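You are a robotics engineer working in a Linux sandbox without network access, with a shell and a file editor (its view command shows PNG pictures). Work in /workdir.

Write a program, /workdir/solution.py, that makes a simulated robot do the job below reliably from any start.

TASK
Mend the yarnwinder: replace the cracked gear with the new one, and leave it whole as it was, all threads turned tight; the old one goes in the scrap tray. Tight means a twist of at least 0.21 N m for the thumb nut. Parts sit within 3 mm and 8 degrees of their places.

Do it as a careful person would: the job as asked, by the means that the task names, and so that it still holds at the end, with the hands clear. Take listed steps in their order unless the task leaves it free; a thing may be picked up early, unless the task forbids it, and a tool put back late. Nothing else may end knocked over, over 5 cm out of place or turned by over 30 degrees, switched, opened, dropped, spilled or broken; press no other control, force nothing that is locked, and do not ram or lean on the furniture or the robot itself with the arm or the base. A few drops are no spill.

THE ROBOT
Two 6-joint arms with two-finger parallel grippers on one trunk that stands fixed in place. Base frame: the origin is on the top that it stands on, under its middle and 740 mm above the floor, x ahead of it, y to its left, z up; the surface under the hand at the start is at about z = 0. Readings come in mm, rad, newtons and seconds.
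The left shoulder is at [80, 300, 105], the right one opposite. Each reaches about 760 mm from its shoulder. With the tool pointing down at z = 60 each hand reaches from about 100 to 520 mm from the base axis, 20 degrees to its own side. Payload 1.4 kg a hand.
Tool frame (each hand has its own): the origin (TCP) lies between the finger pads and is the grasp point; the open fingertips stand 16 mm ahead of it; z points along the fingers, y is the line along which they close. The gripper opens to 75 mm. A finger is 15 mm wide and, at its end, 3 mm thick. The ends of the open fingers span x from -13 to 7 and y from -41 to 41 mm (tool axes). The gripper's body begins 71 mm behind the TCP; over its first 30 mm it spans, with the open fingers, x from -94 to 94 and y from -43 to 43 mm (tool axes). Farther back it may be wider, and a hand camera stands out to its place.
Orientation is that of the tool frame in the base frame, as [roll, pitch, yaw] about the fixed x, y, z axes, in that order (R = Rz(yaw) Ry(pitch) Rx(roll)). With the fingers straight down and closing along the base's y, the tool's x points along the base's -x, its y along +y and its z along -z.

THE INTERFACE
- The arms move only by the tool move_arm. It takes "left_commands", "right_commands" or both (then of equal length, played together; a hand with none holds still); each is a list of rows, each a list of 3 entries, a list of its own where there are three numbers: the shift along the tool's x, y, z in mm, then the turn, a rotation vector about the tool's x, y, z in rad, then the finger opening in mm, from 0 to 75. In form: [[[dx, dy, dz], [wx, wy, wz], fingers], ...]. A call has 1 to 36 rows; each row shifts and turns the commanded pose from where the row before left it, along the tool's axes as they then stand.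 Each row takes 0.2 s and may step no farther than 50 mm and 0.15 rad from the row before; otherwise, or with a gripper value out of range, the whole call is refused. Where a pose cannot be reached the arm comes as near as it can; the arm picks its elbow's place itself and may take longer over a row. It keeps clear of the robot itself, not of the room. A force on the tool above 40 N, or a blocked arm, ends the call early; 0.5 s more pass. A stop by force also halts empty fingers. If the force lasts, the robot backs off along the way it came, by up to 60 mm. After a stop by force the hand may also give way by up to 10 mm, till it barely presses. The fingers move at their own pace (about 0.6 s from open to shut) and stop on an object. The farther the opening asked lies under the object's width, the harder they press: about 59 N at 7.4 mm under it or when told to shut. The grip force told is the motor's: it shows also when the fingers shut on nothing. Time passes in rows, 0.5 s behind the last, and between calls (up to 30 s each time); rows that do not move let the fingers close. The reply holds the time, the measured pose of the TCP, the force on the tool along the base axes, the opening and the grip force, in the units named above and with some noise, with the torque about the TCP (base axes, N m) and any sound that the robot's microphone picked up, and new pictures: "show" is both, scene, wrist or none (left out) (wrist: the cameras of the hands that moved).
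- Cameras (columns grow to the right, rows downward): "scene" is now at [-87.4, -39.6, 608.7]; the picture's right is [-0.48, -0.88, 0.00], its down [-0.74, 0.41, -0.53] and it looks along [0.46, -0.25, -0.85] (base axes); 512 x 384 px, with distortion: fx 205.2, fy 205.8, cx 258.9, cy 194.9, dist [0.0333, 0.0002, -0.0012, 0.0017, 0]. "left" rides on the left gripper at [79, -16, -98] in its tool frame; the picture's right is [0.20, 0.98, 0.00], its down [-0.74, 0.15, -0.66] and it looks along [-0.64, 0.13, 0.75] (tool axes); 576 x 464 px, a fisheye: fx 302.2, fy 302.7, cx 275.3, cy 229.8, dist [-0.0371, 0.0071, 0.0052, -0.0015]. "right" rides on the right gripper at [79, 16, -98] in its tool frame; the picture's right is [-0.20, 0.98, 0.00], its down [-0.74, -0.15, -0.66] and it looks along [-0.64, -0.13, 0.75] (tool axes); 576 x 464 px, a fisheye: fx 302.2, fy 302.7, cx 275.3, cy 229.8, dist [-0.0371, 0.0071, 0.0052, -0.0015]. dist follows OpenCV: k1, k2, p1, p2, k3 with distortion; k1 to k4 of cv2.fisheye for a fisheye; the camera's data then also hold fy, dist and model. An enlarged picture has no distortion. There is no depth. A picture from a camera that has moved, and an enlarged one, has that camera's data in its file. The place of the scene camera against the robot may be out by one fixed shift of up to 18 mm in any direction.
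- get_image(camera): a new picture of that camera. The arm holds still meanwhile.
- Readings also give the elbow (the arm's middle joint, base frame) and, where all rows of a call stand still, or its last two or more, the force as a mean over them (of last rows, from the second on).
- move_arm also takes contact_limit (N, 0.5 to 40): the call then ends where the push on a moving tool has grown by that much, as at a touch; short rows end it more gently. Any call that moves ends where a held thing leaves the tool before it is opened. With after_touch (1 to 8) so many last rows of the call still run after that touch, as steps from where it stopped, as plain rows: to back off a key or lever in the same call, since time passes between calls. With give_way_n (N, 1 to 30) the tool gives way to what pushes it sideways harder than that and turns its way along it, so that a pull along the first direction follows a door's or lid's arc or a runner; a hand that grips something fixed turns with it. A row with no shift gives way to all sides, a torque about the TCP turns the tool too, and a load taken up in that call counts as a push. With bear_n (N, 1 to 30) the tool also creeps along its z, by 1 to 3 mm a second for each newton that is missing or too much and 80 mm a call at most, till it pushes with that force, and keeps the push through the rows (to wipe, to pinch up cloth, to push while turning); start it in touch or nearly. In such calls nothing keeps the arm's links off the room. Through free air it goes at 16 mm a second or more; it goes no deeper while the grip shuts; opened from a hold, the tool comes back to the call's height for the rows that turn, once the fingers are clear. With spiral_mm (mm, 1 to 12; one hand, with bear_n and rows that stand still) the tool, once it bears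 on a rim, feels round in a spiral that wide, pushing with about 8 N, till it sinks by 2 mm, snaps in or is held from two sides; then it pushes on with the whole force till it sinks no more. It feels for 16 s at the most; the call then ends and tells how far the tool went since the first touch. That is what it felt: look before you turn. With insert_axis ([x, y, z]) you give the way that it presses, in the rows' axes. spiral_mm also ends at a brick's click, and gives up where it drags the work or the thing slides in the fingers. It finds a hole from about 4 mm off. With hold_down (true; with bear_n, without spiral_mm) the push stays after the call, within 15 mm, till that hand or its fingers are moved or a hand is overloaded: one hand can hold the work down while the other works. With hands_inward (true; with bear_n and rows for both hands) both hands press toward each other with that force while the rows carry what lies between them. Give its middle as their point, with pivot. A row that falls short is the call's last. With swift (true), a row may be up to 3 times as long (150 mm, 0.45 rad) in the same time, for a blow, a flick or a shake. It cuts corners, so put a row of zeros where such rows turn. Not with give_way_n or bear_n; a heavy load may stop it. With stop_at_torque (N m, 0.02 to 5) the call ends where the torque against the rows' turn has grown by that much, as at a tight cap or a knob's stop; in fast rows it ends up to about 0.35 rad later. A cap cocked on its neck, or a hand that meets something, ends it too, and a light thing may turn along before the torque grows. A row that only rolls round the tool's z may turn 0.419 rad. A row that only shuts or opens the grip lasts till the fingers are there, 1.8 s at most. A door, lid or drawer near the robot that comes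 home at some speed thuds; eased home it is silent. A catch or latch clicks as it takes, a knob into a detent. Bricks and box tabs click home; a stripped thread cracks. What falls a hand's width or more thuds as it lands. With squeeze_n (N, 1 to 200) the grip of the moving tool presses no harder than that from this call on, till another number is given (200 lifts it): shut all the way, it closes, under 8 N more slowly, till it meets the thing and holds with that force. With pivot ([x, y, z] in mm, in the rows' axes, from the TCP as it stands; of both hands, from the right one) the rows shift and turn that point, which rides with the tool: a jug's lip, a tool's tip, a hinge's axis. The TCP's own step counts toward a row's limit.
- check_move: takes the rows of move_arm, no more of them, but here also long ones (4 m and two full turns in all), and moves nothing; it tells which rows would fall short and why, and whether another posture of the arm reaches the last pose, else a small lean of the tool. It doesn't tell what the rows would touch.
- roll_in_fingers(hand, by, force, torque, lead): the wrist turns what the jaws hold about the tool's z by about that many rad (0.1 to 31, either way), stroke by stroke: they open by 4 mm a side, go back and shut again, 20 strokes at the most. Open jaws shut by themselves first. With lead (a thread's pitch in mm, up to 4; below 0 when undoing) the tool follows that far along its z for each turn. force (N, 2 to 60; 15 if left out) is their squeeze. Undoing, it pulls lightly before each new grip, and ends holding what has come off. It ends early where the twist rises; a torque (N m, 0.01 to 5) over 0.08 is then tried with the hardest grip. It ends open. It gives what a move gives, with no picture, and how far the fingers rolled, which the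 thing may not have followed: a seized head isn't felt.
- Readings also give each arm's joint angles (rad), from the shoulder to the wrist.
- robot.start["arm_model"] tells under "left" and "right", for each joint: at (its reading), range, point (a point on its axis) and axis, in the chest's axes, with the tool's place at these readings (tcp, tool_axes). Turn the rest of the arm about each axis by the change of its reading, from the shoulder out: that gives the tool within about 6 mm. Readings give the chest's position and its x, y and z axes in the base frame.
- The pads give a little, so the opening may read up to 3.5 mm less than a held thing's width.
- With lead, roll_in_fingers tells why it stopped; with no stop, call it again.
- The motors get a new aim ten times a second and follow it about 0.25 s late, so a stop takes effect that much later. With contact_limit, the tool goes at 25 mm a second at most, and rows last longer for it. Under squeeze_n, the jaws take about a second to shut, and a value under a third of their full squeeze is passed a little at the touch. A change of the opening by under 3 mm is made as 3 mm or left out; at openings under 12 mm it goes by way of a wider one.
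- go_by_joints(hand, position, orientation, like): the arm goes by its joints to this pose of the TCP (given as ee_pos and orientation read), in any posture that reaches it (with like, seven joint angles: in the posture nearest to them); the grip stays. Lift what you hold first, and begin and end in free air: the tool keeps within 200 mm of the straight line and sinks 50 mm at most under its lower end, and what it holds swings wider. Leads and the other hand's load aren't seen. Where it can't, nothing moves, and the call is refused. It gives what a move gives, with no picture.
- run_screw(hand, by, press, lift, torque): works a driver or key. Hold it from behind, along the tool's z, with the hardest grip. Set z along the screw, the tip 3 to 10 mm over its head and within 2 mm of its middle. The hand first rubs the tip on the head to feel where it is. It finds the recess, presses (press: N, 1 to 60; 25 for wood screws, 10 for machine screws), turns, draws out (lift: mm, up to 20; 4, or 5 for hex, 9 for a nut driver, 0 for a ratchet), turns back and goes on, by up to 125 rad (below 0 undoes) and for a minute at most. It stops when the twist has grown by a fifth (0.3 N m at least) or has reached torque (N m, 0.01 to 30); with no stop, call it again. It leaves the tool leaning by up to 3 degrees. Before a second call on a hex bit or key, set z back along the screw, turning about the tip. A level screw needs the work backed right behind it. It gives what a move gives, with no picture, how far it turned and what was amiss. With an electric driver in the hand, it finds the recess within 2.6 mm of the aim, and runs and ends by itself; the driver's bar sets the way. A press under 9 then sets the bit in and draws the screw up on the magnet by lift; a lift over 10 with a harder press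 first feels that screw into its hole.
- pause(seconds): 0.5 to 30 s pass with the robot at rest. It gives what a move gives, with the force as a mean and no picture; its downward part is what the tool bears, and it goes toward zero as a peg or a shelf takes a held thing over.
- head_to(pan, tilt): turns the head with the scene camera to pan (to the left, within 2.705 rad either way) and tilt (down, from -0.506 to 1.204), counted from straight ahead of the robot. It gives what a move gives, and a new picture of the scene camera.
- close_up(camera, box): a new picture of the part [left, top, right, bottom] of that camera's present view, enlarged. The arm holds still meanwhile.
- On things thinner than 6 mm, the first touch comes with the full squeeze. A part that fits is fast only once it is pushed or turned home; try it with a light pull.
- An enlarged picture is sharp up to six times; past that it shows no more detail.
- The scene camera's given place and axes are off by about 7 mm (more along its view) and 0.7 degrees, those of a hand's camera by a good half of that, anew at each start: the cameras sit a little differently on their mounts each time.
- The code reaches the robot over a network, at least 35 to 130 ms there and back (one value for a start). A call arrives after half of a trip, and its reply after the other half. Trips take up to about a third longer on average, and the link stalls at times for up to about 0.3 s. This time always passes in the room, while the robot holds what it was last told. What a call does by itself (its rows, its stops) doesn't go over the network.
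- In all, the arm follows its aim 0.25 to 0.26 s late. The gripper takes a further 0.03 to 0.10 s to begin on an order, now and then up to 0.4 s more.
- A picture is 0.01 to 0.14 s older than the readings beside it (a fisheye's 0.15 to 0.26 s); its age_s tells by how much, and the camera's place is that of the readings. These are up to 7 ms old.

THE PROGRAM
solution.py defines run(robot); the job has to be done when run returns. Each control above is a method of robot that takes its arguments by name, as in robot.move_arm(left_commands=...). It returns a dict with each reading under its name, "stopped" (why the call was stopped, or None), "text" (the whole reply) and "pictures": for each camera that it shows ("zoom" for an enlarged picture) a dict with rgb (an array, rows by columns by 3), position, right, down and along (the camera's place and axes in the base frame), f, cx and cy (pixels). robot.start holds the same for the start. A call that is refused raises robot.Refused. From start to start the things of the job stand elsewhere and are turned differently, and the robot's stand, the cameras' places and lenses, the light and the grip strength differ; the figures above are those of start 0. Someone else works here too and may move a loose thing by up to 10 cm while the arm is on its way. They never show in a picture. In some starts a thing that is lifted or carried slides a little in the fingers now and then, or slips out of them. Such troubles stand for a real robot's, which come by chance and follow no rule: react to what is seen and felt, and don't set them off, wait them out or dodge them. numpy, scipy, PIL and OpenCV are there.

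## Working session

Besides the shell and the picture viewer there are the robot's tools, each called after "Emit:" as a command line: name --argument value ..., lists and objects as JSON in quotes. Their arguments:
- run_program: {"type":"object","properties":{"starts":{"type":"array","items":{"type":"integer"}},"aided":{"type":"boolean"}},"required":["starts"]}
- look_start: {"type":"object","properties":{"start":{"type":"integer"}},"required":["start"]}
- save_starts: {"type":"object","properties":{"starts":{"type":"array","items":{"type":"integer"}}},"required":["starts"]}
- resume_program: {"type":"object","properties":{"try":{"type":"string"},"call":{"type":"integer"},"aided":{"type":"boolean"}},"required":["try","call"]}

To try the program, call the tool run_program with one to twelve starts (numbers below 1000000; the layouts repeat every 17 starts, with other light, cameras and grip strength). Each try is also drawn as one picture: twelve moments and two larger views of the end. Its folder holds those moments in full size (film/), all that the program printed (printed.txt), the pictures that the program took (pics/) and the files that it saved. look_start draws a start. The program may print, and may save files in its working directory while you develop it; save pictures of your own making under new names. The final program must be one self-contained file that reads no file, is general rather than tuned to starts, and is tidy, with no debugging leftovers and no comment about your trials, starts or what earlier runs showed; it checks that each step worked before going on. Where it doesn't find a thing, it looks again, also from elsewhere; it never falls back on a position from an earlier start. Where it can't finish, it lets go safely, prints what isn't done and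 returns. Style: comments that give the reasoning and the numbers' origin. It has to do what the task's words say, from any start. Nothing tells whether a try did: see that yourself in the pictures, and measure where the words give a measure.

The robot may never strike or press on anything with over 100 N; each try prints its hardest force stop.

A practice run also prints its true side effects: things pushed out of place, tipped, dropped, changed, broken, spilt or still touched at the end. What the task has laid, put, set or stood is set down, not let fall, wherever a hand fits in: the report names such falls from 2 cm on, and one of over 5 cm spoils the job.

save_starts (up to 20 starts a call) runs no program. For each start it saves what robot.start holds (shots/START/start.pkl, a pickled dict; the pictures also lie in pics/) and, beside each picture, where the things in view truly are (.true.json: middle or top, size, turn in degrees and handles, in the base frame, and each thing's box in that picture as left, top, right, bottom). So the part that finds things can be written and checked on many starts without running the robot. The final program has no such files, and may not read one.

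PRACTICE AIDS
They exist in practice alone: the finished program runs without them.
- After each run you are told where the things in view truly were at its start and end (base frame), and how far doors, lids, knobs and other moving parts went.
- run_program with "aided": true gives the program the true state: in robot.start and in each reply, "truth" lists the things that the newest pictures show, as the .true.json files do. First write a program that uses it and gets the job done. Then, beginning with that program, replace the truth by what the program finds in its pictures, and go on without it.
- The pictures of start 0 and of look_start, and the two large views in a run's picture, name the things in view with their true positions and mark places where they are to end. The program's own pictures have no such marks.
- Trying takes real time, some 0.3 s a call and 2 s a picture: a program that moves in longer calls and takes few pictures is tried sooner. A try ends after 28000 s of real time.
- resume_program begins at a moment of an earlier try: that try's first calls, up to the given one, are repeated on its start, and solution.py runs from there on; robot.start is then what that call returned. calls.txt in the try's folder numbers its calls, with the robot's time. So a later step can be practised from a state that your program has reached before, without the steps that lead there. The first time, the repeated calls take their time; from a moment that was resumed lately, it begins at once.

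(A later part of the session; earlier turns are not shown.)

```bash
cd /workdir && sed -n 1,140p solution.py
```

```text
"""Mends the yarnwinder: strips it down to the cracked gear, scraps that, and rebuilds it round the new one.

The arms' readings are off by millimetres and degrees, while the fits leave about 1 mm of play. So all things are
modelled as convex pieces, with sizes measured from pictures, and their outlines are fitted to what the cameras show.
The winder is the reference: each sight of it tells a hand where it truly is, and each part is found again before it
is taken, in the fingers, and after it is let go. Grasps, ways and places to lay parts aside are planned from the
same models. A step that goes wrong raises Trouble; then the hands are freed, lost parts are sought and stood up,
and the step is tried again.
"""
from contextlib import suppress
from functools import cached_property
from itertools import product

import cv2
import numpy as np
from scipy.linalg import cho_factor, cho_solve
from scipy.ndimage import gaussian_filter1d
from scipy.sparse.csgraph import dijkstra
from scipy.spatial import ConvexHull
from scipy.spatial.transform import Rotation

# Lengths are in mm, angles in rad; a pose is a 4 x 4 matrix.
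DEG = np.pi / 180
UP = np.array([0.0, 0.0, 1.0])


def pose(p=(0, 0, 0), turn=(0, 0, 0)):
    """The pose at p, turned by a rotation vector."""
    T = np.eye(4)
    T[:3, :3] = cv2.Rodrigues(np.array(turn, float))[0]
    T[:3, 3] = p
    return T


def upright(x=0.0, y=0.0, z=0.0, yaw=0.0):
    return pose((x, y, z), (0, 0, yaw))


def inv(T):
    U = np.eye(4)
    U[:3, :3] = T[:3, :3].T
    U[:3, 3] = -T[:3, :3].T @ T[:3, 3]
    return U


def carry(T, points):
    return np.asarray(points, float) @ T[:3, :3].T + T[:3, 3]


def rotvec(R):
    return Rotation.from_matrix(R[:3, :3]).as_rotvec()


def nudged(T, step):
    """T shifted by step[:3] and turned about its own origin by step[3:], both in the outer frame."""
    U = pose(T[:3, 3] + step[:3], step[3:6])
    U[:3, :3] = U[:3, :3] @ T[:3, :3]
    return U


def gap(A, B):
    """The step that nudges B into A."""
    return np.r_[A[:3, 3] - B[:3, 3], rotvec(A[:3, :3] @ B[:3, :3].T)]


def raised(T, height):
    return pose((0, 0, height)) @ T


def poses_of(steps):
    T = np.tile(np.eye(4), (len(steps), 1, 1))
    T[:, :3, :3], T[:, :3, 3] = Rotation.from_rotvec(steps[:, 3:]).as_matrix(), steps[:, :3]
    return T


def nudged_all(poses, steps):
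    """As nudged, for many poses, many steps or both."""
    moves = poses_of(np.atleast_2d(steps))
    T = moves @ poses
    T[:, :3, 3] = poses[..., :3, 3] + moves[:, :3, 3]
    return T


def unit(v):
    return v / np.maximum(np.linalg.norm(v, axis=-1, keepdims=True), 1e-9)


def wrap(angle, period=2 * np.pi):
    return (angle + period / 2) % period - period / 2


def yaw_of(T):
    return np.arctan2(T[1, 0] - T[0, 1], T[0, 0] + T[1, 1])


def tilt_of(T):
    return np.arccos(np.clip(T[2, 2], -1, 1))


def level(T, z=0.0):
    """The upright pose at height z that lies under T."""
    return upright(*T[:2, 3], z, yaw_of(T))


class Picture:
    """A picture with its lens, and the camera's pose as the robot reads it."""

    def __init__(self, data):
        self.rgb = np.asarray(data["rgb"], np.float32)
        self.size = np.array(self.rgb.shape[1::-1])
        self.f = np.array([data["f"], data.get("fy", data["f"])])
        self.centre = np.array([data["cx"], data["cy"]])
        self.model = data.get("model")
        self.dist = np.array(data.get("dist", np.zeros(5)), float)
        u, _, v = np.linalg.svd(np.array([data["right"], data["down"], data["along"]], float).T)
        self.read = pose(data["position"])
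        self.read[:3, :3] = u @ v
        self.blurred = {}

    def project(self, P):
        """Pixels of points in the camera's frame."""
        k = self.dist
        if self.model == "fisheye":
            r = np.maximum(np.hypot(P[..., 0], P[..., 1]), 1e-9)
            a = np.minimum(np.arctan2(r, P[..., 2]), 1.3)
            a2 = a * a
            xy = P[..., :2] * (a * (1 + a2 * (k[0] + a2 * (k[1] + a2 * (k[2] + a2 * k[3])))) / r)[..., None]
        else:
            xy = P[..., :2] / np.maximum(P[..., 2:], 1e-3)
            if self.model:
                x, y = xy[..., 0], xy[..., 1]
                r2 = x * x + y * y
                g = 1 + r2 * (k[0] + r2 * (k[1] + r2 * k[4]))
                xy = np.stack([x * g + 2 * k[2] * x * y + k[3] * (r2 + 2 * x * x),
                               y * g + k[2] * (r2 + 2 * y * y) + 2 * k[3] * x * y], -1)
        return xy * self.f + self.centre

    def rays(self, pixels):
        """Unit rays in the camera's frame."""
        xy = ((np.asarray(pixels, float) - self.centre) / self.f).reshape(-1, 1, 2)
```

```bash
cd /workdir && ls runs | tail -20; for d in runs/*064*; do echo == $d; ls $d | head -20; done 2>/dev/null | head -60; cat work/build.sh
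```

```text
062_start304
062_start305
062_start306
062_start307
062_start308
062_start310
062_start311
063_start307
064_start312
064_start313
064_start314
064_start315
064_start316
064_start317
064_start318
064_start319
064_start320
064_start321
064_start322
064_start326
== runs/064_start312
calls.txt
film
film.png
pics
printed.txt
solution.py
== runs/064_start313
calls.txt
film
film.png
pics
printed.txt
solution.py
== runs/064_start314
calls.txt
film
film.png
pics
printed.txt
solution.py
== runs/064_start315
calls.txt
film
film.png
pics
printed.txt
solution.py
== runs/064_start316
calls.txt
film
film.png
pics
printed.txt
solution.py
== runs/064_start317
calls.txt
film
film.png
pics
printed.txt
solution.py
== runs/064_start318
calls.txt
film
film.png
pics
printed.txt
solution.py
== runs/064_start319
calls.txt
film
film.png
pics
printed.txt
solution.py
== runs/064_start320
calls.txt
film
film.png
#!/bin/bash
cd /workdir; cat src/*.py "$@" > solution.py; python3 -c "compile(open('solution.py').read(),'solution.py','exec')"
```

Emit:
save_starts --starts '[314,319,320]'

```text
shots/314: start.pkl, pics/000_scene.true.json, pics/000_right.true.json, pics/000_left.true.json
shots/319: start.pkl, pics/000_scene.true.json, pics/000_right.true.json, pics/000_left.true.json
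shots/320: start.pkl, pics/000_scene.true.json, pics/000_right.true.json, pics/000_left.true.json
```

```bash
cd /workdir && for s in 314 319 320; do echo == $s; wc -l runs/064_start$s/calls.txt; tail -3 runs/064_start$s/calls.txt | cut -c1-200; cat runs/064_start$s/printed.txt; done; diff -r src work/src_064 && echo SRC_SAME; bash work/endprobe.sh 314; tail -30 solution.py | cut -c1-160
```

```text
== 314
688 runs/064_start314/calls.txt
686 1188.1 s close_up
687 1191.1 s move_arm
688 1195.5 s move_arm
The yarnwinder is mended.
== 319
750 runs/064_start319/calls.txt
748 1364.8 s close_up
749 1367.8 s move_arm
750 1372.4 s move_arm
Setback: the crank slipped out of the fingers.
Setback: the crank could not be stood up in one go.
The yarnwinder is mended.
== 320
748 runs/064_start320/calls.txt
746 1309.9 s close_up
747 1313.0 s move_arm
748 1317.6 s move_arm
Setback: the left nut slipped out of the fingers.
The yarnwinder is mended.
SRC_SAME
KEEP=False
def nut_yaw(nut):
    return min([t for t in LASTTRUTH if t['name']=='thumb nut'],key=lambda t:abs(t['centre'][1]-nut.seat[1,3]))['yaw']
def strokes(job,nut):
    best=(0,)
    for arm in job.arms:
        yaws=arm.bearing(nut.seat[:3,3])+np.arange(-105,106,5)*DEG
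        rating=job.rate(arm,nut.wide,np.array([job.at_nut(nut,y,0) for y in yaws]),nut.rise(nut.seat),job.things(nut))
        for k in range(len(yaws)-5):
            if rating[k:k+6].min()>best[0]: best=rating[k:k+6].min(),arm,yaws[k],yaws[k+5]
    return best[1:]
@guarded
def run(robot):
    global ROBOT,JOB
    ROBOT=Logged(robot);start=pickle.load(open('/workdir/shots/314/start.pkl','rb'))
    start.update(ROBOT.pause(seconds=0.5));start['pictures']={c:ROBOT.get_image(camera=c)['pictures'][c] for c in ('left','right','scene')}
    start['truth']=LASTTRUTH;ROBOT.start=start;job=JOB=Mender(ROBOT)
    job.find_winder();job.find_leaflet()
    job.tray=Thing('scrap tray',TRAY,job.base.pose@upright(40,-370))
    for a in job.arms: a.parked=True
    for arm in job.arms[::-1]:
        job.calibrate(arm);any(job.watch(arm,carry(job.base.pose,40*UP),s) and job.calibrate(arm) and job.look(arm) for s in (0,.4,-.4))
    for name in ('right nut','left nut'):
        nut=job.parts[name];arm,first,last=strokes(job,nut);job.straddle(arm,nut,first,last,0)
        b=nut_yaw(nut);arm.grip(nut.width-7,squeeze_n=200);out=[]
        for k in range(30):
            arm.shift([0,0,0,0,0,1.5*DEG],rest=3);d=wrap(nut_yaw(nut)-b,360);out.append((d,-arm.moment[2]))
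            if d>21: break
        arm.grip(nut.wide);job.steer(arm,[job.at_nut(nut,hand_yaw(arm.tool),26)],10)
        print(name,arm.side,'yaw',b,'peak %.2f free %.2f'%(max(m for d,m in out),np.mean([m for d,m in out[-3:]])),' '.join('%d:%.2f'%o for o in out))
```

Emit:
resume_program --try "064_start314" --call 688 --aided true

```text
start 314: the program ran to its end; ended at 1318 s after 88 calls; force stops 0; side effects: none; picture: runs/066_start314/film.png
truly, at the start (base frame, mm): new gear middle [325.0, 143.0, 32.0], turned -140.0 degrees; double gear middle [320.0, -130.0, 38.0], turned -90.0 degrees; bridge bar middle [320.0, -130.0, 62.0], turned -90.0 degrees; crank middle [303.0, -78.0, 91.0], turned -90.0 degrees; yarn cone middle [320.0, -175.0, 112.0], turned -90.0 degrees; thumb nut middle [320.0, -5.0, 74.0], turned -90.0 degrees; thumb nut middle [320.0, -255.0, 74.0], turned -90.0 degrees; axle cap middle [320.0, -78.0, 93.0], turned -90.0 degrees; cracked gear middle [320.0, -78.0, 52.0], turned -90.0 degrees; scrap top [360.0, -500.0, 4.0], turned -90.0 degrees; scrap tray middle [360.0, -500.0, 14.0], turned -90.0 degrees; leaflet middle [604.0, -22.0, 133.0], turned -99.0 degrees
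truly, at the end (base frame, mm): new gear middle [320.0, -78.0, 52.0], turned -152.0 degrees; double gear middle [320.0, -130.0, 38.0], turned -80.0 degrees; cone pinion middle [320.0, -176.0, 52.0], turned -34.0 degrees; bridge bar middle [319.0, -131.0, 62.0], turned -90.0 degrees; crank middle [303.0, -78.0, 91.0], turned -91.0 degrees; yarn cone middle [320.0, -176.0, 112.0], turned -92.0 degrees; thumb nut middle [320.0, -5.0, 75.0], turned -156.0 degrees; thumb nut middle [320.0, -255.0, 75.0], turned -68.0 degrees; axle cap middle [320.0, -78.0, 93.0], turned -87.0 degrees; cracked gear middle [363.0, -503.0, 36.0], turned -166.0 degrees; scrap top [360.0, -500.0, 4.0], turned -90.0 degrees; leaflet middle [604.0, -22.0, 133.0], turned -99.0 degrees
#54 right nut right yaw -90.0 peak 0.44 free 0.10 0:0.07 0:0.33 0:0.44 1:0.39 1:0.34 1:0.31 1:0.28 2:0.25 2:0.28 2:0.13 2:0.23 2:0.29 3:0.36 3:0.39 4:0.44 5:0.42 7:0.38 9:0.33 10:0.27 12:0.21 14:0.23 15:0.12 17:0.14 18:0.14 20:0.08 22:0.08
#88 left nut right yaw -178.0 peak 0.45 free 0.13 0:0.17 0:0.35 0:0.23 1:0.25 1:0.16 1:0.20 1:0.29 1:0.39 2:0.37 3:0.45 4:0.36 6:0.37 8:0.27 9:0.24 11:0.25 12:0.18 14:0.17 16:0.12 18:0.13 19:0.14 21:0.11 22:0.13
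```

```bash
cd /workdir && bash work/endprobe.sh 320 && grep -n "shots/" solution.py | cut -c1-140
```

```text
2583:    ROBOT=Logged(robot);start=pickle.load(open('/workdir/shots/320/start.pkl','rb'))
```

Emit:
resume_program --try "064_start320" --call 748 --aided true

```text
start 320: the program ran to its end; ended at 1430 s after 76 calls; force stops 0; side effects: none; picture: runs/067_start320/film.png
truly, at the start (base frame, mm): new gear middle [234.0, 170.0, 32.0], turned 84.0 degrees; double gear middle [270.0, -130.0, 38.0], turned -90.0 degrees; bridge bar middle [270.0, -130.0, 62.0], turned -90.0 degrees; crank middle [253.0, -78.0, 91.0], turned -90.0 degrees; yarn cone middle [270.0, -175.0, 112.0], turned -90.0 degrees; thumb nut middle [270.0, -5.0, 74.0], turned -90.0 degrees; thumb nut middle [270.0, -255.0, 74.0], turned -90.0 degrees; axle cap middle [270.0, -78.0, 93.0], turned -90.0 degrees; cracked gear middle [270.0, -78.0, 52.0], turned -90.0 degrees; scrap top [310.0, -500.0, 4.0], turned -90.0 degrees; leaflet middle [485.0, -81.0, 133.0], turned -86.0 degrees; scrap tray middle [310.0, -500.0, 14.0], turned -90.0 degrees
truly, at the end (base frame, mm): new gear middle [270.0, -78.0, 52.0], turned 34.0 degrees; double gear middle [270.0, -130.0, 38.0], turned -36.0 degrees; cone pinion middle [270.0, -175.0, 52.0], turned 166.0 degrees; bridge bar middle [270.0, -129.0, 62.0], turned -90.0 degrees; crank middle [253.0, -78.0, 91.0], turned -89.0 degrees; yarn cone middle [270.0, -175.0, 112.0], turned -77.0 degrees; thumb nut middle [270.0, -5.0, 75.0], turned -107.0 degrees; thumb nut middle [270.0, -255.0, 75.0], turned -76.0 degrees; axle cap middle [270.0, -78.0, 93.0], turned -120.0 degrees; cracked gear middle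 [313.0, -504.0, 36.0], turned 180.0 degrees; scrap top [310.0, -500.0, 4.0], turned -90.0 degrees; leaflet middle [485.0, -81.0, 133.0], turned -86.0 degrees
#49 right nut right yaw -99.0 peak 0.44 free 0.11 1:0.17 1:0.31 1:0.28 1:0.26 2:0.19 2:0.24 2:0.29 2:0.34 3:0.44 5:0.36 7:0.36 8:0.30 10:0.26 12:0.19 14:0.19 15:0.14 17:0.08 18:0.10 20:0.11 21:0.12 23:0.09
#76 left nut right yaw -129.0 peak 0.49 free 0.13 0:0.12 0:0.33 1:0.49 2:0.45 4:0.44 6:0.37 8:0.30 10:0.28 12:0.24 13:0.20 15:0.14 17:0.11 18:0.10 20:0.12 22:0.17
```

```bash
cd /workdir && bash work/endprobe.sh 319 && grep -n "shots/" solution.py | cut -c1-140
```

```text
2583:    ROBOT=Logged(robot);start=pickle.load(open('/workdir/shots/319/start.pkl','rb'))
```

Emit:
resume_program --try "064_start319" --call 750 --aided true

```text
start 319: the program ran to its end; ended at 1477 s after 72 calls; force stops 1, the hardest at 46 N; side effects: none; picture: runs/068_start319/film.png
truly, at the start (base frame, mm): new gear middle [126.0, 46.0, 32.0], turned -71.0 degrees; double gear middle [270.0, -130.0, 38.0], turned -90.0 degrees; bridge bar middle [270.0, -130.0, 62.0], turned -90.0 degrees; crank middle [253.0, -78.0, 91.0], turned -90.0 degrees; yarn cone middle [270.0, -175.0, 112.0], turned -90.0 degrees; thumb nut middle [270.0, -5.0, 74.0], turned -90.0 degrees; thumb nut middle [270.0, -255.0, 74.0], turned -90.0 degrees; axle cap middle [270.0, -78.0, 93.0], turned -90.0 degrees; cracked gear middle [270.0, -78.0, 52.0], turned -90.0 degrees; scrap top [310.0, -500.0, 4.0], turned -90.0 degrees; leaflet middle [456.0, -144.0, 133.0], turned -98.0 degrees; scrap tray middle [310.0, -500.0, 14.0], turned -90.0 degrees
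truly, at the end (base frame, mm): new gear middle [270.0, -78.0, 52.0], turned -146.0 degrees; double gear middle [270.0, -130.0, 38.0], turned -36.0 degrees; cone pinion middle [270.0, -175.0, 52.0], turned 169.0 degrees; bridge bar middle [270.0, -130.0, 62.0], turned -90.0 degrees; crank middle [253.0, -78.0, 91.0], turned -89.0 degrees; yarn cone middle [270.0, -176.0, 112.0], turned -126.0 degrees; thumb nut middle [270.0, -5.0, 75.0], turned -39.0 degrees; thumb nut middle [270.0, -255.0, 75.0], turned -67.0 degrees; axle cap middle [270.0, -78.0, 93.0], turned -91.0 degrees; cracked gear middle [310.0, -505.0, 36.0], turned -179.0 degrees; scrap top [310.0, -500.0, 4.0], turned -90.0 degrees; leaflet middle [456.0, -144.0, 133.0], turned -98.0 degrees
#44 right nut right yaw -89.0 peak 0.47 free 0.12 0:0.12 0:0.32 1:0.46 2:0.47 4:0.40 6:0.36 7:0.29 9:0.28 11:0.20 12:0.19 14:0.15 16:0.12 17:0.16 19:0.17 21:0.10 22:0.10
#72 left nut right yaw -61.0 peak 0.48 free 0.15 0:0.07 0:0.23 1:0.45 2:0.48 4:0.44 6:0.40 7:0.41 9:0.33 11:0.26 13:0.17 14:0.11 16:0.17 18:0.14 19:0.16 21:0.18 22:0.10
```

```bash
cd /workdir && cp work/final_064.py solution.py && cmp solution.py runs/064_start326/solution.py && echo "identical to the file that ran in the last batch" && python3 -m py_compile solution.py && echo compiles && (grep -n -i -E "truth|open\(|pickle|np\.load|imwrite|shots/" solution.py || echo "no truth or file use") && tail -12 solution.py && cat runs/064_start*/printed.txt | sort | uniq -c
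```

```text
identical to the file that ran in the last batch
compiles
no truth or file use
def run(robot):
    job, to_do = Mender(robot), []
    try:
        job.persist(job.survey)
        to_do = job.steps()
        while to_do:
            job.persist(*to_do[0][1:])
            del to_do[0]
        print("The yarnwinder is mended.")
    except Exception as trouble:  # whatever stops the job, the hands still have to let go safely
        print("Giving up (%s). Not done: %s." % (trouble, "; ".join(step[0] for step in to_do) or "everything"))
    job.leave()
      2 Setback: something has been moved.
      2 Setback: the bridge bar slipped out of the fingers.
      1 Setback: the crank cannot be brought to its place as it is held.
      1 Setback: the crank could not be stood up in one go.
      1 Setback: the crank is not where it was.
      1 Setback: the crank slipped out of the fingers.
      2 Setback: the double gear is not where it was.
      1 Setback: the left nut is not where it was.
      1 Setback: the left nut slipped out of the fingers.
     12 The yarnwinder is mended.
```

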